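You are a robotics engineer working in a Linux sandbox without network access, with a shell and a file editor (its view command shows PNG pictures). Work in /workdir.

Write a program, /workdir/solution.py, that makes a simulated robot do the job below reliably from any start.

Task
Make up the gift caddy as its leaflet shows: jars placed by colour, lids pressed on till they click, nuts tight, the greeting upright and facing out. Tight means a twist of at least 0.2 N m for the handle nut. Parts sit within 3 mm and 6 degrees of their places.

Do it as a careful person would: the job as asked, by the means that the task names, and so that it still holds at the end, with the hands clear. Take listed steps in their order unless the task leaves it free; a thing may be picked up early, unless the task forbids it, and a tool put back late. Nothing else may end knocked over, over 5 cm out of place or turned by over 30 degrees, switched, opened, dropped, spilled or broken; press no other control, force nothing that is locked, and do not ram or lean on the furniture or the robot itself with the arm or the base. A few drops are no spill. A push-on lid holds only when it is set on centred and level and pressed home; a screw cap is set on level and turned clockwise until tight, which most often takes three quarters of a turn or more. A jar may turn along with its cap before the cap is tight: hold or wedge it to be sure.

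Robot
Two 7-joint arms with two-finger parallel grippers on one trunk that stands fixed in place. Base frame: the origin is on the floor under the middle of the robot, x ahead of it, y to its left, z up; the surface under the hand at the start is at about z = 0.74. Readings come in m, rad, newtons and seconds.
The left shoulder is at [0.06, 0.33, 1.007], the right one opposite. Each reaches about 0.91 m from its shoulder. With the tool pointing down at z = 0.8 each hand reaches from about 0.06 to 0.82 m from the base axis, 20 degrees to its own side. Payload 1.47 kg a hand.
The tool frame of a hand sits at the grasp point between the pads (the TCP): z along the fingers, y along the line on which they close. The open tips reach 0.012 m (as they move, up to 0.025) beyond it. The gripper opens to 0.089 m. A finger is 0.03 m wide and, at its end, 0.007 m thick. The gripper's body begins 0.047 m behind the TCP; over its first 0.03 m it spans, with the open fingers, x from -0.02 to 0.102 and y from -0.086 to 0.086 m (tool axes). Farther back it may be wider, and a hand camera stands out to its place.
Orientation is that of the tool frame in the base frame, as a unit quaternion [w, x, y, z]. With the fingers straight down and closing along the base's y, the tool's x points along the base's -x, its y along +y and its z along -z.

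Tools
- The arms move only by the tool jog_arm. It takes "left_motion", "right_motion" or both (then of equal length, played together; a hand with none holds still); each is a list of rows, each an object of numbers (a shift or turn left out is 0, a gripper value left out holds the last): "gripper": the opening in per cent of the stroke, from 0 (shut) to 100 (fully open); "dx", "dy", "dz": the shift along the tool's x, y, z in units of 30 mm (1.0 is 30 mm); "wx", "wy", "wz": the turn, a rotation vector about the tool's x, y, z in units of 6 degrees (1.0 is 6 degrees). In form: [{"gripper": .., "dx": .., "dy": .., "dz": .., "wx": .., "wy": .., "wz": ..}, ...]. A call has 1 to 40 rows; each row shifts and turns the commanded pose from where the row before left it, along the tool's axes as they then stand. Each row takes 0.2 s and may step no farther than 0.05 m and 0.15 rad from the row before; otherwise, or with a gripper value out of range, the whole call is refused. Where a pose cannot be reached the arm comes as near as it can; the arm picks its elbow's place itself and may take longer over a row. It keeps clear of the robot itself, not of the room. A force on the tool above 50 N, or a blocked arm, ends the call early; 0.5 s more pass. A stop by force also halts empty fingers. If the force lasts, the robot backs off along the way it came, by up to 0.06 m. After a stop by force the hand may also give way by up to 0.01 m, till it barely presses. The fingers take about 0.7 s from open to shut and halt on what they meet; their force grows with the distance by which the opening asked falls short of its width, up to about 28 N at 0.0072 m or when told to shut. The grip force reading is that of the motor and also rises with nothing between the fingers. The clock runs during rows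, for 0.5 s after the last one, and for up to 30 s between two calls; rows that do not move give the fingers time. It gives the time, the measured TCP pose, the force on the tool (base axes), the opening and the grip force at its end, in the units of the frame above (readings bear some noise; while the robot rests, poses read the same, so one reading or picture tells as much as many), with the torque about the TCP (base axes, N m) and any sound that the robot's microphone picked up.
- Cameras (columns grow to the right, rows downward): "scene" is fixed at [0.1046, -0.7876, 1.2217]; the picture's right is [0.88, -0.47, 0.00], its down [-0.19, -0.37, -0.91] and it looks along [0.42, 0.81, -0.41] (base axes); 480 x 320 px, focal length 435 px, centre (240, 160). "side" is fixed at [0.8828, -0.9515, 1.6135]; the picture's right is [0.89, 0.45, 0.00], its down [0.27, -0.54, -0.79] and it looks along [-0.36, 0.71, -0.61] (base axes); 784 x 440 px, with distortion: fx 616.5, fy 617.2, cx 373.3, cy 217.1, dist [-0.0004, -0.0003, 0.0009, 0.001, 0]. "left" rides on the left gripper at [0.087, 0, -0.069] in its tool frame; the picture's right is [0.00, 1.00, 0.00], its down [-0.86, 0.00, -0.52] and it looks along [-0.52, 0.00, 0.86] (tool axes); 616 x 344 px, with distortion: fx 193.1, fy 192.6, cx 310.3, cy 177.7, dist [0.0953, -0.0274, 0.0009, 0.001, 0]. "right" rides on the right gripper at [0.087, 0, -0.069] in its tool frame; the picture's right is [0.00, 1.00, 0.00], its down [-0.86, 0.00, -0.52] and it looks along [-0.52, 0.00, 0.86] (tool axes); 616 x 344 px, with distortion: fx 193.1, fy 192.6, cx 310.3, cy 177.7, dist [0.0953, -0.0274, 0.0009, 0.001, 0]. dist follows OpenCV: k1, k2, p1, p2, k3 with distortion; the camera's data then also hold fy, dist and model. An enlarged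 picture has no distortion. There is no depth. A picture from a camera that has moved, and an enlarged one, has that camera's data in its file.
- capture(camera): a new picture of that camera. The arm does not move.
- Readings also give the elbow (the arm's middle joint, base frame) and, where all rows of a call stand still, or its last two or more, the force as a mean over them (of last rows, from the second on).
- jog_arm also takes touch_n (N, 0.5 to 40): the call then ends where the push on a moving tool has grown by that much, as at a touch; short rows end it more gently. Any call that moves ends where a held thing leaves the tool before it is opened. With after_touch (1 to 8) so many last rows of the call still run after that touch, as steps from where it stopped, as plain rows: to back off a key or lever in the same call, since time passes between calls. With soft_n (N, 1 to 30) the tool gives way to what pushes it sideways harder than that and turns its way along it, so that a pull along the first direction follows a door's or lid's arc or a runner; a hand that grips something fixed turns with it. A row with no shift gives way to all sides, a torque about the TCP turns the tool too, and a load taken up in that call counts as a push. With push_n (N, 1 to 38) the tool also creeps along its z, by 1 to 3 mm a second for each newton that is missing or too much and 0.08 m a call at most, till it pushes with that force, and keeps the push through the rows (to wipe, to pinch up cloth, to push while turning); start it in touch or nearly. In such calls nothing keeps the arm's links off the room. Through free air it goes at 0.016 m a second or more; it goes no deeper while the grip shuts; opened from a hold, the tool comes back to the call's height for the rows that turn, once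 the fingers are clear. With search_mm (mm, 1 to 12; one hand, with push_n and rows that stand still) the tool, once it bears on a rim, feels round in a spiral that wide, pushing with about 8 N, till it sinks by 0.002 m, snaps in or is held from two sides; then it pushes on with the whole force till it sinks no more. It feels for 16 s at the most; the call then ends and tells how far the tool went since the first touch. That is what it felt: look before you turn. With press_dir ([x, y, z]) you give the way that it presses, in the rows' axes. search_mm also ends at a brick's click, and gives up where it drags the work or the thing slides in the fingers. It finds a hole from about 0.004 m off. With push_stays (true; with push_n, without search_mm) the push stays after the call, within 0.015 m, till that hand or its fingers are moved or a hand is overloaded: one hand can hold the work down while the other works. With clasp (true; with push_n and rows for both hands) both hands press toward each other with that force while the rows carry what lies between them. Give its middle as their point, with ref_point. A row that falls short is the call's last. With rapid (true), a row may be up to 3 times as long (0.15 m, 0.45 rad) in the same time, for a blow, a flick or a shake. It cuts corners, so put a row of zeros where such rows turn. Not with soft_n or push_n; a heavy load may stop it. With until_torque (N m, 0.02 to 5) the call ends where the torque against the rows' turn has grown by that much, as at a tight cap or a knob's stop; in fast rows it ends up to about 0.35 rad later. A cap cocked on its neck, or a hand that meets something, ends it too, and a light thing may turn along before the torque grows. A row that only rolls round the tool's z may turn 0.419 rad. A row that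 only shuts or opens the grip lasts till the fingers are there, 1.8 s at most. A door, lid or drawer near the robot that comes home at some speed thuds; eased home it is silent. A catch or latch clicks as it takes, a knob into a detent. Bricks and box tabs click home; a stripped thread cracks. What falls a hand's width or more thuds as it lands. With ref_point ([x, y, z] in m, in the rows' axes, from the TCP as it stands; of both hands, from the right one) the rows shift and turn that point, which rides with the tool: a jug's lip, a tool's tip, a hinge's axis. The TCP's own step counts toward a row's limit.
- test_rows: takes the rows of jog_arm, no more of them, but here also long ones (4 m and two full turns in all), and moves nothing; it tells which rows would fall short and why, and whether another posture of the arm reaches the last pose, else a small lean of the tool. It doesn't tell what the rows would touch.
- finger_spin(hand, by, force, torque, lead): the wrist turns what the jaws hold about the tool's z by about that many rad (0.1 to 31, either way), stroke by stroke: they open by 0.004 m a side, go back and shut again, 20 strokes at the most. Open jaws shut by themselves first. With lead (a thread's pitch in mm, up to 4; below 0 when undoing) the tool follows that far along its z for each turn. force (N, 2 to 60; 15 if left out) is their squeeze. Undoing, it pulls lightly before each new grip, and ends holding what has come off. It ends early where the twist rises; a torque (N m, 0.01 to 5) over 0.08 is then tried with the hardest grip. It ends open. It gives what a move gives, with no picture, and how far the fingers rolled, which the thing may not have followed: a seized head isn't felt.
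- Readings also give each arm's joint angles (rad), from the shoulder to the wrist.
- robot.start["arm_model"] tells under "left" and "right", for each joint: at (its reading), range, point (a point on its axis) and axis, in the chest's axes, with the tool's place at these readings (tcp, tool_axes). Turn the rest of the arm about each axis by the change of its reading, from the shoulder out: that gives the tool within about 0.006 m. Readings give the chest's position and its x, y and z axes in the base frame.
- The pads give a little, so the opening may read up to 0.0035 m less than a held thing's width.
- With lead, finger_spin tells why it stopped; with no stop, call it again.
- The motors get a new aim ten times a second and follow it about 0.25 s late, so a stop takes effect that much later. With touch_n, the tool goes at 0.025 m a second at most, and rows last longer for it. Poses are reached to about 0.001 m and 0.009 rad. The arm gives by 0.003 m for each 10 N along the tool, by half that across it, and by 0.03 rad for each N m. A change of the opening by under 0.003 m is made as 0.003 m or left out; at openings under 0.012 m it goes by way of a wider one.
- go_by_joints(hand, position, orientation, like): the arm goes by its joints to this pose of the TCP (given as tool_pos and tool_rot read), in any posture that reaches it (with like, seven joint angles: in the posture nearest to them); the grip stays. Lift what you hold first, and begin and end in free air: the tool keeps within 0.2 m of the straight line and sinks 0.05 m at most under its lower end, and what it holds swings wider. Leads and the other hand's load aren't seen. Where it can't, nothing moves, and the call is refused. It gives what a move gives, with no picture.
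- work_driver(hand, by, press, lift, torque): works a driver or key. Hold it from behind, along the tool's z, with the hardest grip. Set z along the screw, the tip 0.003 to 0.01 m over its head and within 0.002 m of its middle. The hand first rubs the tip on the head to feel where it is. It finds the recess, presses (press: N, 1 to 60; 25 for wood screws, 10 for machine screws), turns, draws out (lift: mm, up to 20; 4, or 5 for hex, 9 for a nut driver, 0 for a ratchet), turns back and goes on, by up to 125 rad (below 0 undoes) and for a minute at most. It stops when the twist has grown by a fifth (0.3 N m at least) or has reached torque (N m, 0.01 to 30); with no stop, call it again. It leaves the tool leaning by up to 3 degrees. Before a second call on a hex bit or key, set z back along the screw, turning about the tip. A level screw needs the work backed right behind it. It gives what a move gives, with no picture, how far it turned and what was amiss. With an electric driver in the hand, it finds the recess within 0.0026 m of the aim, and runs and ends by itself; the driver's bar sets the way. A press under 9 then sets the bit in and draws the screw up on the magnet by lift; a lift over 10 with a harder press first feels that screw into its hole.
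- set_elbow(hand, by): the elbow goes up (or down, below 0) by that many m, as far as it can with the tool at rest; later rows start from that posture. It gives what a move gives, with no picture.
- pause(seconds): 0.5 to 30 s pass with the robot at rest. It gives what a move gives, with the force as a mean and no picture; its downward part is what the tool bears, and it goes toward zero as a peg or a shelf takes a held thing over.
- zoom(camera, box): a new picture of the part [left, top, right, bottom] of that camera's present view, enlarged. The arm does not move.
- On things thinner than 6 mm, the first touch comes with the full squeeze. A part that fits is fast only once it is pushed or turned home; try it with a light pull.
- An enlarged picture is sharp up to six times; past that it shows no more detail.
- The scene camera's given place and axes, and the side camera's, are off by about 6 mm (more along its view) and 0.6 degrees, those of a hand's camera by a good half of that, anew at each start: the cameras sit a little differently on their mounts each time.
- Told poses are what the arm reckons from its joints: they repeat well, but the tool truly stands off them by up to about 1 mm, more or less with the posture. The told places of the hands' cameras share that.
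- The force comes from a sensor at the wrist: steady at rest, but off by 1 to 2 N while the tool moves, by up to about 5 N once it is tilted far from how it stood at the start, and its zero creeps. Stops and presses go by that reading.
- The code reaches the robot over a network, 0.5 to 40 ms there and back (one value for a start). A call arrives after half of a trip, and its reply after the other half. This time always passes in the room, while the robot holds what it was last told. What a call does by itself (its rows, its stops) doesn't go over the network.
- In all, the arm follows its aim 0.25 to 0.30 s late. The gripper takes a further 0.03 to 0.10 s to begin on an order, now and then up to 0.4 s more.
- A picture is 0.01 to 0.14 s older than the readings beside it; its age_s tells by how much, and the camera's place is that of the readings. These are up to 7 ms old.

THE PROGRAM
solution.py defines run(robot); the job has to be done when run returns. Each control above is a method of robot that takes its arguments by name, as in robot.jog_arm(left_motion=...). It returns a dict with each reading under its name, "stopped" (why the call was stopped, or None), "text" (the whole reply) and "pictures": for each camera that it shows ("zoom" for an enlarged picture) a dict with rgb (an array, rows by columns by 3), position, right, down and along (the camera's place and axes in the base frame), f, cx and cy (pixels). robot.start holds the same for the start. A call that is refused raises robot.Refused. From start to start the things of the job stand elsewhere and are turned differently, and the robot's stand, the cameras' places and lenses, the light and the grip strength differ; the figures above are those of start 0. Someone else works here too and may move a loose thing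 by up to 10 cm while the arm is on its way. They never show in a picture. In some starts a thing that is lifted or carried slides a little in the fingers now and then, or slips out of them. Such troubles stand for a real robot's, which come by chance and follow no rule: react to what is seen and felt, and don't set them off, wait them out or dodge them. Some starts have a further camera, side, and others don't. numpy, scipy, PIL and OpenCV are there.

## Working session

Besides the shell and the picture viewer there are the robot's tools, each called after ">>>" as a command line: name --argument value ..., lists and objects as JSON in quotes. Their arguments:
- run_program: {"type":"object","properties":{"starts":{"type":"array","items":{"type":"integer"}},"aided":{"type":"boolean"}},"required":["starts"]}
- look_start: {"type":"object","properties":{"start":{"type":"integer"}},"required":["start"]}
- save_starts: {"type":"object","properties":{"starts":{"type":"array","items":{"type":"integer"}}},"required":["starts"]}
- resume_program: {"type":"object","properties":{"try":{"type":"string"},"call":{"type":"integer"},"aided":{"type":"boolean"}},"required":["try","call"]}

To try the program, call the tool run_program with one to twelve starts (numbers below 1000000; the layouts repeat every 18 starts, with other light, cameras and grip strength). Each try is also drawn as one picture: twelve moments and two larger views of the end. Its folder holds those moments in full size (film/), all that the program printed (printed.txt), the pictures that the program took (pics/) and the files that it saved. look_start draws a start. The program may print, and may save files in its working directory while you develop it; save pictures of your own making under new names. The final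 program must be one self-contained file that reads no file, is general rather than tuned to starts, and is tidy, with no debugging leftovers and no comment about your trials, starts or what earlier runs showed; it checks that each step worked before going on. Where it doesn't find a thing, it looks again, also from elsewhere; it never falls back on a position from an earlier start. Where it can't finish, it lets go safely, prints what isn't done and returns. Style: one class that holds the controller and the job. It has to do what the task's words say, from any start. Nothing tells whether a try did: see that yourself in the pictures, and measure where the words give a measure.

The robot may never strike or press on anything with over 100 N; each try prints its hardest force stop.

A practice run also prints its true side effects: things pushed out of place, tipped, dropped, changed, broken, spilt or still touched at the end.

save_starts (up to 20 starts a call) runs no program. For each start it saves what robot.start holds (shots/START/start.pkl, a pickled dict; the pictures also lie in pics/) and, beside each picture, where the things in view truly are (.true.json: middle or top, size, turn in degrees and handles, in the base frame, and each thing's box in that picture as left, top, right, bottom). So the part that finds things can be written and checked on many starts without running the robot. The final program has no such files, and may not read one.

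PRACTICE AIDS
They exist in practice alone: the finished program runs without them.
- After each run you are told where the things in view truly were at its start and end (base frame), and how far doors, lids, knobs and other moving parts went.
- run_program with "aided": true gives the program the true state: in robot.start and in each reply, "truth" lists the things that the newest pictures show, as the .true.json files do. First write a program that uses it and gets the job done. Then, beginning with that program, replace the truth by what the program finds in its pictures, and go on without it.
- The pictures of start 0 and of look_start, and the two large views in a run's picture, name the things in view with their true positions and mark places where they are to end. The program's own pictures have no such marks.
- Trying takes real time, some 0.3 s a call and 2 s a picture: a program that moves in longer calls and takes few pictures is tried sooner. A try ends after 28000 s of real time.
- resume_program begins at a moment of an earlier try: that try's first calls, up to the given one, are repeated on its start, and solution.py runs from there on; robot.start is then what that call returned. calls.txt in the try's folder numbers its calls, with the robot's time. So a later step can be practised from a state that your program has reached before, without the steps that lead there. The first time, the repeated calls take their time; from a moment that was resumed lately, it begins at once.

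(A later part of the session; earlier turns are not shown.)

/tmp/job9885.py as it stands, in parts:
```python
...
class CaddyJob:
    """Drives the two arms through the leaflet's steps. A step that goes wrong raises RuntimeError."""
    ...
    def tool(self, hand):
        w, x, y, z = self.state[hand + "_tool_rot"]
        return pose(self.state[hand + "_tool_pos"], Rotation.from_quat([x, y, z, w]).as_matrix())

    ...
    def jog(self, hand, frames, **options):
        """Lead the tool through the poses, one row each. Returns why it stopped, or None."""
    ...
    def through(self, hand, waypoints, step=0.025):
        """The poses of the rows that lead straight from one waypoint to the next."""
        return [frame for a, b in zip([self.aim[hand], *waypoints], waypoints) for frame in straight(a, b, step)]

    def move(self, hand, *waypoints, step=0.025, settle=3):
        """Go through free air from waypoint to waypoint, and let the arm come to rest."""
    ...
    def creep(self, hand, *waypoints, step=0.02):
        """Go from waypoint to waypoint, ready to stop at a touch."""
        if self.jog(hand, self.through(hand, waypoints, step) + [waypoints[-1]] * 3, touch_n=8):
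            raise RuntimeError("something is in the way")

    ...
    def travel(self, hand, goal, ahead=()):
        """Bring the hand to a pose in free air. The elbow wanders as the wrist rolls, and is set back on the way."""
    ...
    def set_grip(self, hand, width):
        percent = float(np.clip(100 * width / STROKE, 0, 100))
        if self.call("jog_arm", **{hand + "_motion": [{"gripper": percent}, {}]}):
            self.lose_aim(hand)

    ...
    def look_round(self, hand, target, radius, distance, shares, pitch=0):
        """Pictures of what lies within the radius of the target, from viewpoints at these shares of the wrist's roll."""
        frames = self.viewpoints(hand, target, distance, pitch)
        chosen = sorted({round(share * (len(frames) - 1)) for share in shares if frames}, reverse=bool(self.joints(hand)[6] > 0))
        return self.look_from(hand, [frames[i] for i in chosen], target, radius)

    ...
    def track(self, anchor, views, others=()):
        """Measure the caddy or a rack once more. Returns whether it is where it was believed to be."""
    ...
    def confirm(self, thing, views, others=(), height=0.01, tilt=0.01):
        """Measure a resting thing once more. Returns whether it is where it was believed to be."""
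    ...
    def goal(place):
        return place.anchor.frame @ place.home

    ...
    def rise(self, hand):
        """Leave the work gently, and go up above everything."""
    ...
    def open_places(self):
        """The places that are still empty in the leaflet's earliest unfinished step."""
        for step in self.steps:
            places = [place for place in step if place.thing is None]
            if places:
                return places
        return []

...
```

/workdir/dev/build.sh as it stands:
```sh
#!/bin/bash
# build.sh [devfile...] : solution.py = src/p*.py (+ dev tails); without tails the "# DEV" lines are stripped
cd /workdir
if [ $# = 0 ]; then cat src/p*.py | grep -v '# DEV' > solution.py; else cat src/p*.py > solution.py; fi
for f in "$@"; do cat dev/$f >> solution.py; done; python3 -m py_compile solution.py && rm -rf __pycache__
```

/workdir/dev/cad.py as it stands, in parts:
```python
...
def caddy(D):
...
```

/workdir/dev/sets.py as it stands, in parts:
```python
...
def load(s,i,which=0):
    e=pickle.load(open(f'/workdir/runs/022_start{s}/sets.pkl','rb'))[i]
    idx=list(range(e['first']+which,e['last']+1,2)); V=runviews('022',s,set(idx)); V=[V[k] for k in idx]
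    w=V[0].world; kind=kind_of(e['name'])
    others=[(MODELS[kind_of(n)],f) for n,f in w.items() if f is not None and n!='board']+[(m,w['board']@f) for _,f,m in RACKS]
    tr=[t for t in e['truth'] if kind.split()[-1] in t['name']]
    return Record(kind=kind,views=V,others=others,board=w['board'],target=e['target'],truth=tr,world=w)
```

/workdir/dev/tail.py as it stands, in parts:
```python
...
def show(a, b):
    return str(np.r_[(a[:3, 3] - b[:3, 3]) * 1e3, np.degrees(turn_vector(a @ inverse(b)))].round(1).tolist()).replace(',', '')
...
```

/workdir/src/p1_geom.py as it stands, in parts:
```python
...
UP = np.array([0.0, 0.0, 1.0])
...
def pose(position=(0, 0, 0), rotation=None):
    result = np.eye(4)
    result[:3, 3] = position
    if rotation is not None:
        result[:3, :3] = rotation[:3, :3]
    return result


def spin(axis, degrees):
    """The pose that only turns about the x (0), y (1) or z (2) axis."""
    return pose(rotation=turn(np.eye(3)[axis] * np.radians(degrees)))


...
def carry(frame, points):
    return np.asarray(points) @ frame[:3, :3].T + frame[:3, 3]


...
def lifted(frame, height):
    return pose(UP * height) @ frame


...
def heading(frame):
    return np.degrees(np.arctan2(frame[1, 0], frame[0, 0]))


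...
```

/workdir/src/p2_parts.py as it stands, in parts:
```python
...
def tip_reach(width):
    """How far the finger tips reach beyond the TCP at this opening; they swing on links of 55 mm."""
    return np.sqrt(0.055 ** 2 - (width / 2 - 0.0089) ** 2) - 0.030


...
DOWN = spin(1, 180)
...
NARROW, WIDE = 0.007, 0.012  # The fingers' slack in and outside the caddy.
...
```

```bash
cd /workdir && cat src/p7_plan.py; cat dev/tail.py dev/stop.py dev/legs.txt dev/brief.sh dev/log.sh
```

```text
    # ------------------------------------------------------------ planning

    @staticmethod
    def goal(place):
        return place.anchor.frame @ place.home

    @remembered
    def stance(self, hand, thing, grasp, frame, slack):
        """The best way for the hand to have this grasp on the thing while it rests at this pose, or None."""
        chain, obstacles = self.chains[hand], self.obstacles(thing)
        fingers = hand_at(max(grasp.width + slack, 0.0125))
        offers = []
        for turned in symmetries(thing.kind):
            tool = frame @ turned @ grasp.frame
            if tool[2, 2] > -0.5:
                continue
            wrist, reach = carry(tool, (0, 0, -0.247)), stretch(chain, tool)
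            roll = np.arccos(np.clip(unit((wrist - chain.points[0])[:2]) @ unit(tool[:2, 0]), -1, 1))
            beyond_middle = max(-SIDE[hand] * (point[1] - self.board.frame[1, 3]) for point in (wrist, tool[:3, 3]))
            if reach < FULL_STRETCH and beyond_middle < 0.2:
                cost = (roll / 2) ** 4 + 3 * abs(tool[2, 1]) + max(reach - 0.62, 0) * 40 + max(beyond_middle - 0.1, 0) * 10
                offers.append((cost, turned, tool))
        best = None
        for cost, turned, tool in sorted(offers, key=lambda offer: offer[0]):
            if best and cost >= best.cost:
                break
            if gap(fingers, tool, self.supports(), 0.002) < 0.0007:
                continue
            room = gap(fingers, tool, obstacles, 0.009)
            cost += (0.009 - room) * 300
            if room >= 0.002 and not (best and cost >= best.cost) \
                    and self.can_leave(hand, tool, fingers, (thing.model, inverse(grasp.frame)), obstacles):
                best = Record(hand=hand, grasp=grasp, turned=turned, slack=slack, cost=cost)
        return best

    def can_leave(self, hand, tool, fingers, load, obstacles):
        """Whether the arm reaches this pose and can rise from it, both empty and with its load."""
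        empty = self.way_out(hand, tool, fingers)
        loaded = self.ladder(hand, tool, SAFE_Z - lowest([(fingers, pose()), load], tool))
        if empty is None or loaded is None or not all(self.can_roll(hand, frame) for frame in (tool, empty[-1], loaded[-1])):
            return False
        drawn_in = [frame for frame in loaded if np.linalg.norm((frame - tool)[:2, 3]) > MM]
        return all(gap(fingers, frame, [*obstacles, (load[0], tool @ load[1])], 0.002) >= 0.002 for frame in empty[1:]) \
            and all(gap(fingers, frame, obstacles, 0.002) >= 0.002 for frame in loaded[1:]) \
            and all(gap(load[0], frame @ load[1], obstacles, 0.004) >= 0.004 for frame in drawn_in)

    def can_roll(self, hand, frame):
        """Whether the arm reaches the pose with some roll of the wrist to spare."""
        angles = self.posture(hand, frame)
        return angles is not None and abs(angles[6]) < 2.55

    @remembered
    def free_spots(self, thing):
        """Level spots with room round them, in the board's frame, best first."""
        spots = np.array([(x, y, 0) for x in np.arange(-0.12, 0.13, 0.03) for y in np.arange(-0.33, 0.58, 0.03)])
        points = carry(self.board.frame, spots)
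        room = np.min([distance_to(other.shape, carry(inverse(frame), points + 0.01 * UP))
                       for other, frame in self.obstacles(thing)], 0)
        level = np.abs(beyond(self.board.frame, points).max(1)) > thing.model.half[0] + 0.015
        reach = np.linalg.norm(points[:, None] - [chain.points[0] for chain in self.chains.values()], axis=2)
        merit = np.minimum(room, thing.model.half[:2].max() + 0.07) - 0.1 * np.abs(reach.min(1) - 0.55) - 0.03 * reach.max(1)
        chosen = []
        for i in np.argsort(-merit):
            if level[i] and room[i] > thing.model.half[0] + 0.02 and all(np.linalg.norm(spots[i] - spot) > 0.08 for spot in chosen):
                chosen.append(spots[i] + UP * (support(self.board.frame, points[i]) - BOARD_TOP))
        return chosen[:8]

    def open_rests(self, thing, attitudes):
        """Places on the free spots for the thing in these attitudes: each as it is put down, and as it then lies."""
        model, others, places = thing.model, self.obstacles(thing), []
        for (attitude, settled), spot in product(attitudes, self.free_spots(thing)):
            home, lies = (pose(spot - carry(turned, model.middle) * (1, 1, 0) - UP * lowest([(model, pose())], turned)) @ turned
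                          for turned in (attitude, settled))
            outside = beyond(self.board.frame, carry(self.board.frame @ home, model.corners)).max(1)
            if gap(model, self.board.frame @ home, others) > 0.015 and outside.min() * outside.max() > 0:
                places.append(Record(anchor=self.board, home=home, lies=lies, entry=0.01))
        return places

    @remembered
    def rests(self, thing):
        """Places where the thing can be put down and taken anew, best first. A nut may be let tip onto its face."""
        if thing.kind in PLATES:
            homes = [spin(2, yaw) for yaw in ((0, 180) if thing.kind == "plaque" else (0,))]
            return [Record(anchor=rack, home=home, lies=home, entry=0.008) for rack in self.racks for home in homes
                    if rack.model.half[1] < thing.model.half[1] and gap(thing.model, rack.frame, self.obstacles(thing)) > 0]
        attitudes = [(spin(2, yaw), spin(2, yaw)) for yaw in ((0, 90) if thing.kind == "bar" else (0,))]
        for yaw in range(0, 360, 90):
            if thing.kind in JARS:
                attitudes.append((spin(2, yaw) @ spin(1, 90),) * 2)
            if thing.kind == "nut":
                attitudes.append((spin(2, yaw) @ spin(1, 45), pose()))
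        return self.open_rests(thing, attitudes)

    @remembered
    def meeting(self, giver, thing, grasp, second):
        """Where in the air the thing can pass from this grasp to the second one, by the other hand. None if it cannot."""
        hands = giver, OTHER[giver]
        fingers = hand_at(max(grasp.width + NARROW, 0.0125)), hand_at(second.width + WIDE)
        offers = []
        for turned in symmetries(thing.kind)[::3 if thing.kind in ROUND else 1]:
            tools = grasp.frame, turned @ second.frame
            if all(gap(fingers[i], tools[i] @ pose((0, 0, -back)), [(fingers[1 - i], tools[1 - i])], 0.008) >= 0.008
                   for i, back in ((1, 0), (1, 0.03), (0, 0.03))):
                apart = SIDE[giver] * unit(carry(tools[0], (0, 0, -0.2)) - carry(tools[1], (0, 0, -0.2)))
                abreast = spin(0, -90) @ inverse(aimed(apart)) @ pose(-thing.model.middle)
                for pitch, yaw in product(range(0, 360, 20), (0, -25, 25)):
                    frame = spin(2, yaw) @ spin(1, pitch) @ abreast
                    pointing = np.array([(frame @ tool)[:3, 2] for tool in tools])
                    if pointing[:, 2].max() < 0.15:
                        cameras = np.array([(frame @ tool)[:3, 0] for tool in tools])
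                        cost = pointing[:, 2].sum() + abs(yaw) / 100 - 0.3 * (cameras @ (0.7, 0, 0.7)).sum()
                        offers.append((cost, turned, frame, tools))
        wanting = skyline(self.obstacles(thing))
        spots = carry(self.board.frame, [(x, y, 0) for x in (-0.1, -0.03, 0.04) for y in np.arange(-0.25, 0.26, 0.05)])
        for cost, turned, frame, tools in sorted(offers, key=lambda offer: offer[0])[:24]:
            stops = [(hand, body, frame @ tool @ pose((0, 0, -back)))
                     for hand, body, tool in zip(hands, fingers, tools) for back in (0, APPROACH)]
            points = np.vstack([carry(frame, thing.model.hull), *(carry(tool, body.hull) for _, body, tool in stops)])
            raised = spots + UP * (wanting(points + spots[:, None])[:, None] + 0.012)
            for spot in raised[np.argsort(raised[:, 2] + 0.2 * np.abs(raised[:, 1]) + 0.2 * np.abs(raised[:, 0] - 0.47))[:9:2]]:
                ends = [(hand, pose(spot) @ tool) for hand, _, tool in stops]
                ends += [(hand, lifted(tool, max(SAFE_Z - lowest([(fingers[1], pose())], tool), 0))) for hand, tool in ends[1::2]]
                if all(stretch(self.chains[hand], tool) < 0.63 and self.can_roll(hand, tool) for hand, tool in ends):
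                    return Record(place=None, frame=pose(spot) @ frame, second=second, turned=turned, cost=3 + cost)
        return None

    @remembered
    def best_put(self, hand, thing, grasp, place, depth):
        """What to do with the held thing, so that it reaches its place after so many changes of grasp. None if it cannot."""
        if depth == 0:
            in_hand = inverse(grasp.frame)
            tilt, aside = 90 - abs(lean(in_hand) - 90), np.hypot(*carry(in_hand, thing.model.middle)[:2])
            fit = {"nut": tilt < 3.5 and aside < 2.2 * MM, "lid": tilt < 13}.get(thing.kind, True)
            stance = fit and self.stance(hand, thing, grasp, self.goal(place), NARROW)
            return Record(**vars(stance), place=place) if stance else None
        for rest in self.rests(thing):
            stance = self.stance(hand, thing, grasp, self.goal(rest), NARROW)
            if stance and stance.cost < 4 and self.best_pick(thing, rest.anchor.frame @ rest.lies, place, depth - 1):
                return Record(**vars(stance), place=rest)
        for second, put in self.best_grasps(OTHER[hand], thing, place, depth - 1):
            meeting = self.meeting(hand, thing, grasp, second)
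            if meeting:
                return Record(**{**vars(meeting), "cost": meeting.cost + second.cost + put.cost})
        return None

    @remembered
    def best_grasps(self, hand, thing, place, depth):
        """The grasps from which the hand can bring the thing to its place, each with its put, best first."""
        found = []
        for grasp in grasps(thing.kind):
            put = len(found) < (8 if depth else 24) and self.best_put(hand, thing, grasp, place, depth)
            if put:
                found.append((grasp, put))
        return sorted(found, key=lambda entry: entry[0].cost + entry[1].cost)

    @remembered
    def best_pick(self, thing, frame, place, depth):
        """How to take the thing from this pose, so that it reaches its place after so many changes of grasp, or None."""
        best, least, count = None, np.inf, 0
        for grasp, hand in product(grasps(thing.kind), HANDS):
            cost = grasp.cost + 0.7 * self.failures[thing.name, hand, id(grasp)]
            if cost >= least or (depth and count >= 4):
                continue
            pick = self.stance(hand, thing, grasp, frame, WIDE) or self.stance(hand, thing, grasp, frame, NARROW)
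            cost += pick.cost + (pick.slack == NARROW) if pick else np.inf
            put = cost < least and self.best_put(hand, thing, grasp, place, depth)
            if put:
                count += 1
                if cost + put.cost < least:
                    best, least = Record(**vars(pick), put=put, total=cost + put.cost), cost + put.cost
        return best

    def choose(self, places):
        """The next thing to take and how to take it, or None if none can be brought to its place."""
        self.plans = {}
        pairs = [(thing, place) for place in places for thing in self.loose() if thing.kind == place.kind]
        pairs.sort(key=lambda pair: (not self.seated(*pair, 0.006), np.linalg.norm((pair[0].frame - self.caddy.frame)[:3, 3])))
        for depth, (thing, place) in product(range(3), pairs):
            pick = self.best_pick(thing, thing.frame, place, depth)
            if pick:
                return thing, pick
        for thing, _ in pairs:
            pick = self.any_pick(thing)
            if pick and self.failures[thing.name] < 2:
                self.failures[thing.name] += 1
                return thing, Record(**vars(pick), put=None, total=0)
        return None

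    def any_pick(self, thing):
        """The best way to take hold of the thing, whatever comes after, or None."""
        picks = (self.stance(hand, thing, grasp, thing.frame, NARROW) for grasp in grasps(thing.kind) for hand in HANDS)
        return min(islice(filter(None, picks), 6), key=lambda pick: pick.cost + pick.grasp.cost, default=None)

    def replan(self, hand, thing, places):
        """What to do next with the held thing. If nothing leads on, it is put down wherever that can be done."""
        self.plans = {}
        for depth, place in product(range(3), places):
            put = place.kind == thing.kind and self.best_put(hand, thing, thing.grasp, place, depth)
            if put:
                return put
        return self.put_aside(hand, thing)

    def put_aside(self, hand, thing):
        """A put for the held thing on any rest, be it just as it hangs in the hand."""
        self.plans = {}
        hanging = [(spin(2, yaw) @ DOWN @ thing.in_hand,) * 2 for yaw in (180, 90, 270)]
        for rest in self.rests(thing) + self.open_rests(thing, hanging):
            stance = self.stance(hand, thing, thing.grasp, self.goal(rest), NARROW)
            if stance:
                return Record(**vars(stance), place=rest)
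        raise RuntimeError(f"there is nowhere to put the {thing.kind}")

    def seated(self, thing, place, tolerance):
        """Whether the thing sits in its place, but for the pressing of a lid or the turning of a nut.

        Only a jar has play there; the others' seats keep them from being far aside.
        """
        aside, height = misplacement(thing.kind, thing.frame, self.goal(place))
        return aside < tolerance + (0 if thing.kind in JARS else 6 * MM if thing.kind == "nut" else 2 * MM) \
            and height < tolerance + {"lid": 2 * MM, "nut": place.entry}.get(thing.kind, 0.5 * MM)


# ---- dev
import pickle, traceback, time, os
np.set_printoptions(suppress=True, linewidth=200)
def show(a, b):
    return str(np.r_[(a[:3, 3] - b[:3, 3]) * 1e3, np.degrees(turn_vector(a @ inverse(b)))].round(1).tolist()).replace(',', '')
def sounds(st):
    return [st['heard']] if st.get('heard') else []
VIEWS = []; LOG = []; TIMES = Counter(); CALLS = Counter()
_picture = CaddyJob.picture
def picture(self, hand, *a, **k):
    v = _picture(self, hand, *a, **k)
    VIEWS.append(dict(hand=hand, f=v.f, cx=v.centre[0] + .5, cy=v.centre[1] + .5, tool=v.tool, opening=self.opening(hand), mount=self.mount[hand], gains=v.gains, call=sum(CALLS.values()),
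        world={t.name: t.frame for t in (self.board, self.caddy, self.leaflet, *self.things)},
        held=self.held[hand] and (self.held[hand].name, self.held[hand].in_hand)))
    print(f"[{len(VIEWS)}]", end=" ")
    return v
CaddyJob.picture = picture
class Timed:
    def __init__(s, r): s.r = r; s.start = r.start; s.Refused = r.Refused
    def __getattr__(s, n):
        def f(**k):
            t = time.time()
            try:
                out = getattr(s.r, n)(**k)
                LOG.append((sum(CALLS.values()) + 1, n, {a: b for a, b in k.items() if 'motion' not in a}, {a: b for a, b in out.items() if a != 'pictures'}))
                for l in sounds(out): print('SOUND', sum(CALLS.values()) + 1, l[:200])
                return out
            finally: TIMES[n] += time.time() - t; CALLS[n] += 1
        return f
def checkpoint(j):
    n = sum(CALLS.values()); print('CK', n, end=' ')
    pickle.dump({**{k: v for k, v in vars(j).items() if k not in ('robot', 'state', 'plans', 'survey')}, 'start': {**j.robot.start, 'pictures': {h: j.robot.start['pictures'][h] for h in HANDS}}, 'calls': n}, open(f'ck_{n}.pkl', 'wb'))
def run(robot):
    robot = Timed(robot); t0 = time.time(); now = robot.start
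    if now['clock'] > 5:
        ck = pickle.load(open('/workdir/dev/ck.pkl', 'rb')); robot.start = ck.pop('start'); CALLS['before'] = ck.pop('calls')
        j = CaddyJob(robot); vars(j).update(ck); j.state = now; j.survey = lambda attempt: None
        for t in j.things: t.model = MODELS[t.kind]
        j.caddy.model = MODELS['caddy']
        for step, told in zip(j.steps, STEPS):
            for pl, (k, h, e) in zip(step, told): pl.home, pl.entry = h, e * MM
    else:
        j = CaddyJob(robot)
    try:
        j.work()
    except Exception:
        print(traceback.format_exc()[-700:])
    pickle.dump(LOG, open('log.pkl', 'wb'))
    pickle.dump(VIEWS, open('views.pkl', 'wb'))
    print('END', j.state['clock'], round(time.time() - t0), {k: (CALLS[k], round(v)) for k, v in TIMES.items()})
    print('.' * 40 + '\n' + ' ' * 2500)
_adv = CaddyJob.advance
class Stop(BaseException): pass
LEGS = [int(open('/workdir/dev/legs.txt').read())]
def advance(self, places):
    if LEGS[0] == 0: raise ValueError('enough')
    LEGS[0] -= 1
    return _adv(self, places)
CaddyJob.advance = advance
7
#!/bin/bash
# brief.sh prefix : only the main events
for d in /workdir/runs/$1*; do echo "== $d"; python3 - $d/printed.txt <<'P'
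import re,sys
out=''
for l in open(sys.argv[1]):
    for m in re.finditer(r'CK (\d+) PLAN ([\d.]+) (.*? \d+) (l|r)\w+ (\d+)|LEG [\d.]+ \w+ (handover|rest)|(Setback: .*)|DONE (\D+\d+) \[ *([\d.]+) +([\d.]+) *\]|(Not in place.*)|(END [\d.]+ \d+)|(CENTRE .*True)|(FOUND .*)|(STUDY)|(Traceback|Error.*)|(LOWER stopped.*?\[\S+ \S+ (?:[4-9]|\d\d)\.)',l):
        g=m.groups()
        if g[0]: out+=f" #{g[0]}:{g[2].replace(' divider','').replace(' jar','').replace(' ','')}{g[3]}{'' if g[4]=='180' else g[4]}"
        elif g[5]: out+='>'+g[5][:4]
        elif g[6]: out+='\n  '+g[6][:110]+'\n  '
        elif g[7]: out+=f"={g[8]}/{g[9]}"
        elif g[12]: out+=' CENTRE'
        elif g[13]: out+=' '+re.sub(r'array|[(),.]','',g[13])
        elif g[14]: out+=' S'
        elif g[16]: out+=' BUMP'
        else: out+='\n'+m.group(0)
print(out)
P
done
#!/bin/bash
# log.sh run_dir_prefix : the printed text, compact
for d in /workdir/runs/$1*; do echo "== $d"; grep -v '^ *$' $d/printed.txt | sed 's/-0\.0\b/0/g; s/\b0\.0\b/0/g; s/stopped in //' | cut -c1-${W:-230}; done
```

```bash
cd /workdir && W=200 dev/log.sh 029 | head -120
```

```text
== /workdir/runs/029_start8
CK 653 LEG 1104.6 right place
[1] [2] TRACK 0.81 [-0.1 -0.3 0 0 0 -0.1] [3] [4] ALIGN 0.84 0.3 -0.2 -0.1] HELD 0.71 [-0.1 -0.1 -0.1 0 1.4 0] ARRIVE [-0.3 -0.1 0.3 0 -0.3 -0.1] LOWER row 9 ( [-0.4 -0.2 6.1 0 -0.3 -0.1] [1.0, 0.1, -
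SPIN 6.1  -0.01 [1.1, 0.6, 1.5] 
SPIN 5.6  0.02 [-2.7, -0.5, 1.6] 
SPIN 5.2  0 [1.2, -0.2, 1.4] 
SPIN 4.7  0.03 [-2.3, -0.4, 1.3] 
SPIN 4.3  0.02 [0.9, 0.2, 1.1] 
SPIN 3.8  0.02 [1.1, 0.3, 1.8] 
SPIN 3.4  0.03 [-2.2, -1.2, 1.5] 
SPIN 2.9  0.02 [-1.8, -0.1, 1.1] 
SPIN 2.5  0.03 [0.7, 0.1, 1.6] 
SPIN 2.1  0.03 [0.8, -0.1, 1.7] 
SPIN 1.6  0.03 [1.0, 0, 1.3] 
SPIN 1.2  0.02 [-2.3, -0.9, 1.2] 
SPIN 0.7  0.03 [0.3, 2.0, 1.1] 
SPIN 0.3 row 15 (right hand): the torque grew by the amoun -0.13 [0.9, 0.1, -0.3] 
SPIN -0.2 row 3 (right hand): the torque grew by the amount -0.07 [0.6, -0.7, -0.4] 
[5] [6] TRACK 0.91 [0.4 0.8 0.1 0 0 -0.3] [7] [8] ALIGN 0.78 0.3 -0.2 -0.1] CONFIRM nut 16 0.69 [1.8 0 -0.9 0 0 0]
CK 727 DONE nut 16 [1.1 1. ] [0.6 -1.0 -1.0 0 0 0.3]
CK 727 PLAN 1318.0 nut 17 right 180 2.2
[9] CONFIRM nut 17 0.85 [-2.2 0.9 0 0 0 -0.1]
[10] CONFIRM nut 17 0.62 [0.8 1.5 0 0 0 -0.2]
GRIP right nut 17 26.6 [0 -0.1 -0.2 -0.1 -0.1 -0.1]
CK 738 LEG 1343.3 right place
[11] [12] TRACK 0.78 [0 1.3 -0.2 0 0 0.2] [13] [14] ALIGN 0.83 0.3 -0.1 0] HELD 0.7 [0.1 0.2 0.3 0 1.4 0] ARRIVE [-0.4 0.1 0.2 -0.2 -0.2 0] LOWER row 9 ( [-0.1 0.1 6.3 -0.1 0 0] [0.8, 0.1, -0.6]
SPIN 6.3  0.03 [-1.7, -2.1, 3.4] 
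SPIN 5.8  0.01 [-2.1, -2.5, 3.6] 
SPIN 5.4  0.05 [-1.6, -2.6, 3.0] 
SPIN 4.9  0.04 [-1.4, -2.1, 2.9] 
SPIN 4.5  0.03 [-1.2, -2.6, 3.2] 
SPIN 4.1  0.03 [-1.7, -2.2, 3.0] 
SPIN 3.6  0.03 [-1.4, -2.1, 2.9] 
SPIN 3.2  0.03 [-0.4, -2.4, 1.8] 
SPIN 2.7  0.03 [-0.9, -2.1, 2.0] 
SPIN 2.3  0.02 [-1.3, -2.5, 3.2] 
SPIN 1.8  0.03 [0.3, -0.4, 1.2] 
SPIN 1.4  0.03 [-1.5, -2.0, 3.1] 
SPIN 0.9  0.04 [-1.5, -2.2, 1.8] 
Setback: the right hand fell short
[15] [16] [17] [18] [19] [20] TRACK 0.89 [0.1 -0.9 -0.7 0 0 0] CONFIRM nut 17 0.81 [0 -0.7 0 0 0 0]
CK 820 [21] [22] [23] [24]   LOC nut 0.72 0.7 4.7 679 [576.5 -87.8 895.9] 4 False
  LOC nut 0.51 0.67 4.6 931 [576.2 -87.9 899.9] 176 False
STUDY nut 17 [0.1 -0.6 18.4 1.1 176.4 0.7]
CK 830 PLAN 1596.7 nut 17 right 50 9.6
[25] CONFIRM nut 17 0.38 [-0.8 -1.3 0 0 0 0]
Setback: the nut is not where it was
[26] [27] [28] [29] [30] [31] TRACK 0.89 [0 -0.2 0 0 0 0.1] CONFIRM nut 17 0.59 [-0.4 0.5 0 0 0 0]
CK 852 PLAN 1639.5 nut 17 right 35 9.7
[32] CONFIRM nut 17 0.46 [0.1 -1.9 0 0 0 0]
Setback: the nut is not where it was
[33] [34] [35] [36] [37] [38] TRACK 0.88 [0 0.1 -0.1 0 0 0] CONFIRM nut 17 0.59 [-0.1 0.1 0 0 0 0]
CK 872 Traceback (most recent call last):
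  File "solution.py", line 2460, in run
    j.work()
    ~~~~~~^^
  File "solution.py", line 2403, in work
    self.advance(self.open_places())
    ~~~~~~~~~~~~^^^^^^^^^^^^^^^^^^^^
  File "solution.py", line 2471, in advance
    if LEGS[0] == 0: raise ValueError('enough')
                     ^^^^^^^^^^^^^^^^^^^^^^^^^^
ValueError: enough
END 1678.1 609 {'jog_arm': (168, 570), 'go_by_joints': (13, 9), 'zoom': (38, 15)}
........................................
```

```bash
cd /workdir && grep -n "nut\|LEAD\|STEPS\|FASTENED\|SEARCH\|NARROW\|WIDE\|SAFE_Z" src/p1_geom.py src/p2_parts.py src/p3_fit.py | head -60; sed -n '/^def grasps/,/^$/p' src/p2_parts.py; sed -n '/^def misplacement/,/^$/p' src/p2_parts.py
```

```text
src/p1_geom.py:1:"""Make up the gift caddy as its leaflet shows: dividers, jars, lids, bar, nuts and plaque.
src/p2_parts.py:144:    "nut": plain(cylinder(13.8, (4, 14)), (10, 1, 2), 4, 1.0, "brass", shape=[cylinder(13.8, (4, 14)), cylinder(8.8, (0, 4))],
src/p2_parts.py:191:SAFE_Z = BOARD_TOP + 0.165
src/p2_parts.py:192:NARROW, WIDE = 0.007, 0.012  # The fingers' slack in and outside the caddy.
src/p2_parts.py:194:SEARCH = ((0, 0), (0, 0), (0, 1), (0, -1), (1, 0), (-1, 0), (0, 2), (0, -2))  # The shifts (mm) to try if it won't go in.
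src/p2_parts.py:195:ROUND = (*JARS, "lid", "nut")
src/p2_parts.py:196:FASTENED = ("lid", "nut")
src/p2_parts.py:197:LEAD = 1.0 * MM  # The pitch of the studs' thread.
src/p2_parts.py:206:STEPS = [
src/p2_parts.py:212:    [("nut", at(0, y, POST_TOP + 12), STUD_TOP - POST_TOP - 12) for y in (STUD_Y, -STUD_Y)],
src/p2_parts.py:261:    if kind in ("lid", "nut"):
src/p2_parts.py:290:            if gap(hand_at(width + WIDE), frame, [(model, pose())]) > 0.004:
def grasps(kind):
    """The ways to hold a thing, best first: the tool's pose in the thing's frame, and the width between the pads."""
    model, found = MODELS[kind], []
    for axis, origin, ways in zip((0, 2), (pose(), pose(model.middle) @ spin(1, 90)), pinches(kind)):
        width = 2 * model.half[axis]
        for offset, height, tilt, depth, cost in ways:
            frame = origin @ at(0, offset, height, 90) @ spin(1, tilt) @ DOWN @ pose((0, 0, depth * MM - tip_reach(width)))
            if gap(hand_at(width + WIDE), frame, [(model, pose())]) > 0.004:
                found += [Record(frame=turned @ frame, width=width, cost=cost) for turned in likenesses(kind)]
    return sorted(found, key=lambda grasp: grasp.cost)

def misplacement(kind, frame, goal):
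    """How far, sideways and in height, the thing's farthest corner is from where it belongs."""
    points = MODELS[kind].corners * ((0, 0, 1) if kind in ROUND else 1)
    offs = [carry(frame @ turned, points) - carry(goal, points) for turned in symmetries(kind)]
    off = min(offs, key=np.linalg.norm)
    return np.linalg.norm(off[:, :2], axis=1).max(), np.abs(off[:, 2]).max()
```

```bash
cd /workdir && sed -n '/^def straight/,/^$/p;/^def stride/,/^$/p' src/p1_geom.py; sed -n 186,300p src/p2_parts.py; cat dev/lids.py; ls runs/029_start8 | head -30; python3 - <<'P'
import pickle
L=pickle.load(open('runs/029_start8/log.pkl','rb'))
for n,c,k,o in L[8:34]:
    print(n,c,k,o.get('right_tool_pos'),o.get('right_wrist_force'),o.get('right_moment'),o.get('right_opening'),o['clock'])
P
```

```text
def stride(a, b, step):
    """How many rows it takes from one pose to the other, at `step` metres or 0.12 rad a row."""
    return max(np.linalg.norm((a - b)[:3, 3]) / step, angle_between(a, b) / 0.12)

def straight(a, b, step):
    count = max(1, int(np.ceil(stride(a, b, step))))
    return [blend(a, b, (i + 1) / count) for i in range(count)]

FULL_STRETCH = 0.645
HANDS = ("left", "right")
OTHER = {"left": "right", "right": "left"}
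SIDE = {"left": 1, "right": -1}
SWINGS = (0.0, -0.4, 0.4, -0.8, 0.8)
SAFE_Z = BOARD_TOP + 0.165
NARROW, WIDE = 0.007, 0.012  # The fingers' slack in and outside the caddy.
APPROACH = 0.06  # How far from a held thing the other hand lines up with it.
SEARCH = ((0, 0), (0, 0), (0, 1), (0, -1), (1, 0), (-1, 0), (0, 2), (0, -2))  # The shifts (mm) to try if it won't go in.
ROUND = (*JARS, "lid", "nut")
FASTENED = ("lid", "nut")
LEAD = 1.0 * MM  # The pitch of the studs' thread.


def at(x, y, z, yaw=0):
    return pose(np.array([x, y, z]) * MM) @ spin(2, yaw)


# The leaflet's steps: each part's kind, its place in the caddy's frame, and how far (mm) it slides down into it.
CELLS = [(kind, x, y) for kind, y in zip(JARS, (68, 0, -68)) for x in (-34.3, 34.3)]
STEPS = [
    [("short divider", at(0, y, FLOOR, 90), 28) for y in (RIB_Y, -RIB_Y)],
    [("long divider", at(0, 0, FLOOR), 36)],
    [(kind, at(x, y, FLOOR), 36) for kind, x, y in CELLS],
    [("lid", at(0, 0, 50), 10) for _ in CELLS],
    [("bar", at(0, 0, POST_TOP), STUD_TOP - POST_TOP)],
    [("nut", at(0, y, POST_TOP + 12), STUD_TOP - POST_TOP - 12) for y in (STUD_Y, -STUD_Y)],
    [("plaque", at(-75.55, 0, 9.7), 27)],
]


# ---------------------------------------------------------------- grasps

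def flip(kind, axis):
    """The half turn about an axis through the thing's middle."""
    return pose(MODELS[kind].middle) @ spin(axis, 180) @ pose(-MODELS[kind].middle)


@lru_cache(maxsize=None)
def symmetries(kind):
    """The turns that leave a thing as it was."""
    turns = [spin(2, yaw) for yaw in range(0, 360, 10 if kind in ROUND else 360 if kind == "plaque" else 180)]
    return turns + [turned @ flip(kind, 1) for turned in turns if kind == "bar"]


def likenesses(kind):
    """The turns that leave a thing's bulk as it was, but not the thing: where its notch, mouth or greeting lies."""
    return [pose()] + [flip(kind, axis) for axis in {"plaque": (0, 1, 2), "bar": ()}.get(kind, (1,))]


def misplacement(kind, frame, goal):
    """How far, sideways and in height, the thing's farthest corner is from where it belongs."""
    points = MODELS[kind].corners * ((0, 0, 1) if kind in ROUND else 1)
    offs = [carry(frame @ turned, points) - carry(goal, points) for turned in symmetries(kind)]
    off = min(offs, key=np.linalg.norm)
    return np.linalg.norm(off[:, :2], axis=1).max(), np.abs(off[:, 2]).max()


def pinches(kind):
    """The ways to pinch a thing across its x, and across its z with its x turned up.

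    Each is (offset along its y, height of the finger tips, tilt about the line on which they close,
    further depth, cost), in mm and degrees. In the second list the heights count from the thing's middle.
    """
    def both(values):
        return sorted({side * value for value in values for side in (-1, 1)})

    def corner(tilt):
        return 16 * abs(np.sin(np.radians(tilt)))

    if kind in JARS:
        ways = ((39, 0, 0, 0), (42, 10, 0, 1), (33, 20, 0, 2), (29, 32, 3, 3), (29, 45, 7, 3.5), (28, 56, 9, 4),
                (28, 75, 12, 3.5), (28, 90, 14, 3), (28, 90, 8, 5), (17, 90, 14, 4))
        return [(0, height, tilt, depth, cost) for height, size, depth, cost in ways for tilt in both([size])], \
            [(0, 0, 0, 0, 5), (0, 13, 0, 0, 7)]
    if kind in ("lid", "nut"):
        ways = [(0, 3, 0, 0, 0), (0, 5, 0, 0, 0.3), (0, 8, 0, 0, 2)]
        ways += [(0, 2 + corner(tilt), tilt, 0, abs(tilt) / 12) for tilt in both((10, 20))]
        ways += [(6 * np.sign(tilt), 2 + corner(tilt), tilt, 0, 4) for tilt in both((35, 50))]
        return ways + [(0, 7, tilt, 9, 3 + (90 - abs(tilt)) / 30) for tilt in both((65, 90))], []
    if kind == "bar":
        return [(offset, height + corner(tilt), tilt, 0, abs(tilt) / 15 + abs(abs(offset) - 40) / 30 + height / 8)
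                for offset in both((0, 40, 70, 95)) for height, tilts in ((2.5, (0, 10, 20)), (6, (0,))) for tilt in both(tilts)], \
            [(offset, -8 + corner(tilt), tilt, 0, 1 + abs(tilt) / 15 + abs(offset) / 60)
             for offset in both((0, 40, 80)) for tilt in both((0, 20))]
    offsets = both({"short divider": (0, 20, 38, 56), "long divider": (0, 10, 50, 66, 88), "plaque": (0, 15, 31)}[kind])
    if kind == "plaque":
        ways = [(offset, 36.5 + abs(tilt) / 6, tilt, 0, abs(tilt) / 15) for offset in (-31, 31) for tilt in both((0, 12))]
        ways += [(offset, 28, tilt, 0, 2 + abs(tilt) / 15) for offset in offsets for tilt in both((0, 25))]
    else:
        ways = [(offset, 19, tilt, 0, abs(tilt) / 15 + abs(offset) / 30) for offset in offsets for tilt in both((0, 13, 25, 36))]
        ways += [(offset, 27, 0, 0, 2 + abs(offset) / 30) for offset in offsets]
    return ways, [(offset, height + corner(tilt), tilt, 0, 1.5 + height / 6 + abs(tilt) / 15 + abs(offset) / 60)
                  for offset in offsets for height, tilt in ((-7, 0), (-1, 0), (-7, -20), (-7, 20))]


@lru_cache(maxsize=None)
def grasps(kind):
    """The ways to hold a thing, best first: the tool's pose in the thing's frame, and the width between the pads."""
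    model, found = MODELS[kind], []
    for axis, origin, ways in zip((0, 2), (pose(), pose(model.middle) @ spin(1, 90)), pinches(kind)):
        width = 2 * model.half[axis]
        for offset, height, tilt, depth, cost in ways:
            frame = origin @ at(0, offset, height, 90) @ spin(1, tilt) @ DOWN @ pose((0, 0, depth * MM - tip_reach(width)))
            if gap(hand_at(width + WIDE), frame, [(model, pose())]) > 0.004:
                found += [Record(frame=turned @ frame, width=width, cost=cost) for turned in likenesses(kind)]
    return sorted(found, key=lambda grasp: grasp.cost)


# ---------------------------------------------------------------- room to move

def lowest(bodies, frame):
    """The height of the lowest point of the bodies (model, pose in the tool's frame) with the tool at this pose."""
    return min(carry(frame @ place, body.hull)[:, 2].min() for body, place in bodies)

from off import *
import off; off.print=lambda *a,**k:None
run,s=sys.argv[1],int(sys.argv[2])
for grp in sys.argv[3:]:
    idx=[int(x) for x in grp.split(',')]; V=runviews(run,s,set(idx)); V=[V[i] for i in idx]; v=V[0]
    w=v.world; items={n:(MODELS[kind_of(n)],f) for n,f in w.items() if f is not None and n not in('board','leaflet') and not(v.held and v.held[0]==n)}
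    if v.held: items['h']=(MODELS[kind_of(v.held[0])],v.tool@v.held[1])
    c,fd=fit_pose(MODELS['caddy'],w['caddy'],V,[x for n,x in items.items() if n!='caddy'],(3,3,.5),(.05,.05,1),(4,3,2,1,.5,.3))
    out=[]
    for n,(m,f) in items.items():
        p=carry(inverse(w['caddy']),f[:3,3])
        if n.startswith('lid') and abs(p[2]-.058)<.006 and abs(p[1])<.1:
            g,fl=fit_pose(m,f,V,[x for k,x in items.items() if k!=n],(3,3,.01),(.01,.01,.01),(4,3,2,1,.5,.3)); q=carry(inverse(c),g[:3,3])*1e3
            out.append((round(p[1]/.068),np.sign(p[0]),f'{q[0]-np.sign(p[0])*34.3:4.1f},{q[1]-round(p[1]/.068)*68:4.1f}' if fl>.6 else '    -    '))
    print(grp,round(fd,2),(c[:2,3]*1e3).round(1),round(heading(c),1),' | '.join(o[2] for o in sorted(out)))
calls.txt
ck_653.pkl
ck_727.pkl
ck_738.pkl
ck_820.pkl
ck_830.pkl
ck_852.pkl
ck_872.pkl
film
film.png
log.pkl
pics
printed.txt
solution.py
views.pkl
662 jog_arm {} [0.5762, 0.1278, 0.9243] [0.6, -0.4, -0.9] [0.03, 0.09, 0.02] 0.0344 1118.3
663 jog_arm {} [0.5769, 0.1272, 0.9242] [0.6, -0.3, -1.1] [0.02, 0.08, 0.03] 0.0344 1123.2
664 jog_arm {} [0.5768, 0.1272, 0.9243] [0.3, -0.7, -0.7] [0.03, 0.11, 0.03] 0.0274 1124.4
665 jog_arm {'until_torque': 0.2} [0.5761, 0.1275, 0.9233] [1.1, 0.6, 1.5] [0.03, 0.13, 0.02] 0.0274 1130.0
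666 jog_arm {} [0.5761, 0.1275, 0.9222] [0.6, -0.5, -1.3] [0.06, 0.1, 0.02] 0.0344 1131.1
667 jog_arm {} [0.5766, 0.1267, 0.9243] [0.4, -0.6, -1.1] [0.07, 0.05, 0.03] 0.0344 1136.9
668 jog_arm {} [0.5767, 0.1268, 0.9245] [1.1, 0.0, -0.9] [0.08, 0.06, 0.01] 0.0266 1138.1
669 jog_arm {'until_torque': 0.2} [0.576, 0.1275, 0.9233] [-2.7, -0.5, 1.6] [0.03, 0.08, 0.05] 0.0266 1143.8
670 jog_arm {} [0.5767, 0.1273, 0.9217] [0.4, -0.6, -1.1] [0.07, 0.07, 0.02] 0.0348 1144.9
671 jog_arm {} [0.5763, 0.1272, 0.9241] [0.6, -0.5, -1.2] [0.06, 0.08, 0.02] 0.0348 1150.7
672 jog_arm {} [0.5764, 0.1273, 0.9241] [0.9, -0.4, -1.1] [0.08, 0.07, 0.02] 0.0278 1151.9
673 jog_arm {'until_torque': 0.2} [0.5762, 0.1273, 0.9229] [1.2, -0.2, 1.4] [0.08, 0.11, 0.02] 0.0278 1157.4
674 jog_arm {} [0.5761, 0.1275, 0.9218] [0.6, -0.6, -1.1] [0.06, 0.07, 0.02] 0.0344 1158.6
675 jog_arm {} [0.5765, 0.1267, 0.9237] [0.5, -0.5, -1.2] [0.05, 0.08, 0.02] 0.0344 1164.4
676 jog_arm {} [0.5765, 0.1268, 0.9239] [0.8, -0.2, -1.1] [0.06, 0.1, 0.02] 0.0274 1165.5
677 jog_arm {'until_torque': 0.2} [0.5763, 0.1277, 0.9229] [-2.3, -0.4, 1.3] [0.08, 0.09, 0.05] 0.0274 1171.1
678 jog_arm {} [0.5768, 0.1273, 0.9212] [0.6, -0.5, -1.1] [0.06, 0.08, 0.04] 0.0344 1172.3
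679 jog_arm {} [0.5768, 0.1271, 0.9241] [0.6, -0.4, -1.2] [0.03, 0.08, 0.02] 0.0344 1178.0
680 jog_arm {} [0.5769, 0.1272, 0.9242] [1.1, 0.2, -1.1] [0.04, 0.06, 0.02] 0.0266 1179.2
681 jog_arm {'until_torque': 0.2} [0.5763, 0.1274, 0.9231] [0.9, 0.2, 1.1] [0.03, 0.09, 0.04] 0.0266 1184.8
682 jog_arm {} [0.5762, 0.1275, 0.922] [0.4, -0.6, -1.0] [0.08, 0.05, 0.03] 0.0348 1186.0
683 jog_arm {} [0.5763, 0.1276, 0.9239] [0.5, -0.4, -1.1] [0.03, 0.07, 0.03] 0.0348 1191.7
684 jog_arm {} [0.5764, 0.1277, 0.9241] [0.9, -0.1, -1.0] [0.04, 0.08, 0.03] 0.0278 1192.9
685 jog_arm {'until_torque': 0.2} [0.5765, 0.1274, 0.923] [1.1, 0.3, 1.8] [-0.04, 0.17, 0.05] 0.0278 1198.5
686 jog_arm {} [0.5763, 0.1274, 0.9208] [0.5, -0.5, -1.0] [0.03, 0.07, 0.02] 0.0344 1199.8
687 jog_arm {} [0.5763, 0.1269, 0.9236] [0.6, -0.4, -1.1] [0.03, 0.08, 0.02] 0.0344 1205.6
```

```bash
cd /workdir && cat > dev/exp.py <<'P'
def lids(self, tag):
    import builtins, io, contextlib
    middle = carry(self.caddy.frame, (0, 0, 0.05))
    with contextlib.redirect_stdout(io.StringIO()):
        views = self.look_round("right", middle, 0.11, 0.27, (0.2, 0.5, 0.8), 10)
        self.track(self.caddy, views)
        ok = [self.confirm(p.thing, views) for p in self.steps[3]]
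    print('LIDS', tag, (self.caddy.frame[:2, 3] * 1e3).round(1), round(heading(self.caddy.frame), 1),
          ' | '.join('%4.1f,%4.1f' % tuple((p.thing.home - c.home)[:2, 3] * 1e3) if o else '-' for p, c, o in zip(self.steps[3], self.steps[2], ok)))
def F(self, hand): return np.r_[self.state[hand + '_wrist_force'], self.state[hand + '_moment'][2]]
def tighten(self, hand, nut):
    place = self.open_places()[0]
    height = (self.tool(hand) @ nut.in_hand - nut.frame)[2, 3]
    def go():
        x, y, _ = self.chains[hand].points[0] - nut.frame[:3, 3]
        seat = pose(self.goal(place)[:3, 3] + UP * (0.005 + tip_reach(nut.grasp.width))) @ spin(2, np.degrees(np.arctan2(y, x))) @ DOWN
        level = lifted(seat, height)
        self.set_grip(hand, nut.grasp.width + NARROW)
        self.travel(hand, lifted(level, 0.04)); self.creep(hand, lifted(level, 0.01), level)
        return level
    self.rise(hand); lids(self, 'start')
    level = go()
    # 1: grips only, off centre
    self.move(hand, lifted(level, 0.004), level @ pose((0, 0.0008, 0))); idle = F(self, hand)
    for i in range(10):
        self.set_grip(hand, 0); print((F(self, hand) - idle).round(1), end=' '); self.set_grip(hand, nut.grasp.width + NARROW)
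    self.rise(hand); lids(self, 'grips')
    level = go()
    self.set_grip(hand, 0); idle = F(self, hand)
    self.move(hand, level @ spin(2, 80))
    for i in range(5):
        self.move(hand, level, level @ spin(2, -60)); print((F(self, hand) - idle).round(1), end=' ')
        self.move(hand, level, level @ spin(2, 80)); print((F(self, hand) - idle).round(1), end=' ')
    self.set_grip(hand, nut.grasp.width + NARROW)
    self.rise(hand); lids(self, 'rolls')
    level = go()
    # 3: finger tips on top
    top = lifted(level, 0.009 - tip_reach(nut.grasp.width) + tip_reach(0.0125))
    self.move(hand, lifted(top, 0.006)); self.set_grip(hand, 0.0125)
    self.move(hand, lifted(top, 0.004) @ spin(2, -80))
    for i in range(6):
        idle = F(self, hand)
        self.jog(hand, self.through(hand, [lifted(self.aim[hand], -0.012)], 0.002), touch_n=3)
        print('TOUCH', show(self.tool(hand), top)[:16], (F(self, hand) - idle).round(2), end=' ')
        low = lifted(top, (self.aim[hand] - top)[2, 3] - 0.0012)
        self.jog(hand, self.through(hand, [low @ spin(2, r) for r in (-80, 0, 80)]))
        print((F(self, hand) - idle).round(2))
        self.move(hand, lifted(low, 0.004) @ spin(2, 80), lifted(low, 0.004), lifted(low, 0.004) @ spin(2, -80), step=0.002)
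    self.rise(hand); lids(self, 'tips')
    raise ValueError('enough')
CaddyJob.tighten = tighten
P
cp runs/024_start8/ck_653.pkl dev/ck.pkl; dev/build.sh tail.py exp.py
```

```text
(no output)
```

>>> resume_program --try "024_start8" --call 653

```text
start 8: the program ran to its end; ended at 3185 s after 1079 calls; force stops 0; side effects: none; picture: runs/030_start8/film.png
truly, at the start (base frame, m): gift caddy middle [0.57, 0.02, 0.825], turned -90.0 degrees; long divider middle [0.67, -0.24, 0.77], turned -90.0 degrees; short divider middle [0.605, -0.22, 0.77], turned -90.0 degrees; short divider middle [0.54, -0.22, 0.77], turned -90.0 degrees; plain roll jar middle [0.588, 0.269, 0.782], turned -90.0 degrees; plain roll jar middle [0.675, 0.397, 0.782], turned 113.0 degrees; seaweed roll jar middle [0.673, 0.183, 0.782], turned -90.0 degrees; seaweed roll jar middle [0.588, 0.355, 0.782], turned -90.0 degrees; chilli roll jar middle [0.588, 0.183, 0.782], turned -90.0 degrees; chilli roll jar middle [0.673, 0.269, 0.782], turned -90.0 degrees; carrying bar middle [0.425, 0.02, 0.758], turned -90.0 degrees; greeting plaque middle [0.465, -0.18, 0.774], turned -90.0 degrees; handle nut middle [0.418, -0.261, 0.759], turned 95.0 degrees; handle nut middle [0.388, -0.371, 0.75], turned -16.0 degrees; jar lid middle [0.405, 0.252, 0.759], turned 5.0 degrees; jar lid middle [0.522, 0.406, 0.757], turned 93.0 degrees
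truly, at the end (base frame, m): gift caddy middle [0.573, 0.022, 0.825], turned -90.0 degrees; long divider middle [0.577, 0.022, 0.778], turned -90.0 degrees; short divider middle [0.578, 0.056, 0.778], turned 180.0 degrees; short divider middle [0.577, -0.012, 0.778], turned 179.0 degrees; plain roll jar middle [0.544, 0.089, 0.79], turned -39.0 degrees; plain roll jar middle [0.611, 0.088, 0.79], turned 48.0 degrees; seaweed roll jar middle [0.542, 0.019, 0.79], turned -114.0 degrees; seaweed roll jar middle [0.611, 0.021, 0.79], turned -63.0 degrees; chilli roll jar middle [0.542, -0.046, 0.79], turned -53.0 degrees; chilli roll jar middle [0.612, -0.047, 0.79], turned -68.0 degrees; carrying bar middle [0.578, 0.021, 0.883], turned -90.0 degrees; greeting plaque middle [0.465, -0.18, 0.774], turned -90.0 degrees; handle nut middle [0.578, 0.129, 0.902], turned 174.0 degrees; handle nut middle [0.388, -0.371, 0.75], turned -17.0 degrees; jar lid middle [0.611, 0.021, 0.817], turned 64.0 degrees; jar lid middle [0.542, -0.046, 0.817], turned -48.0 degrees
```

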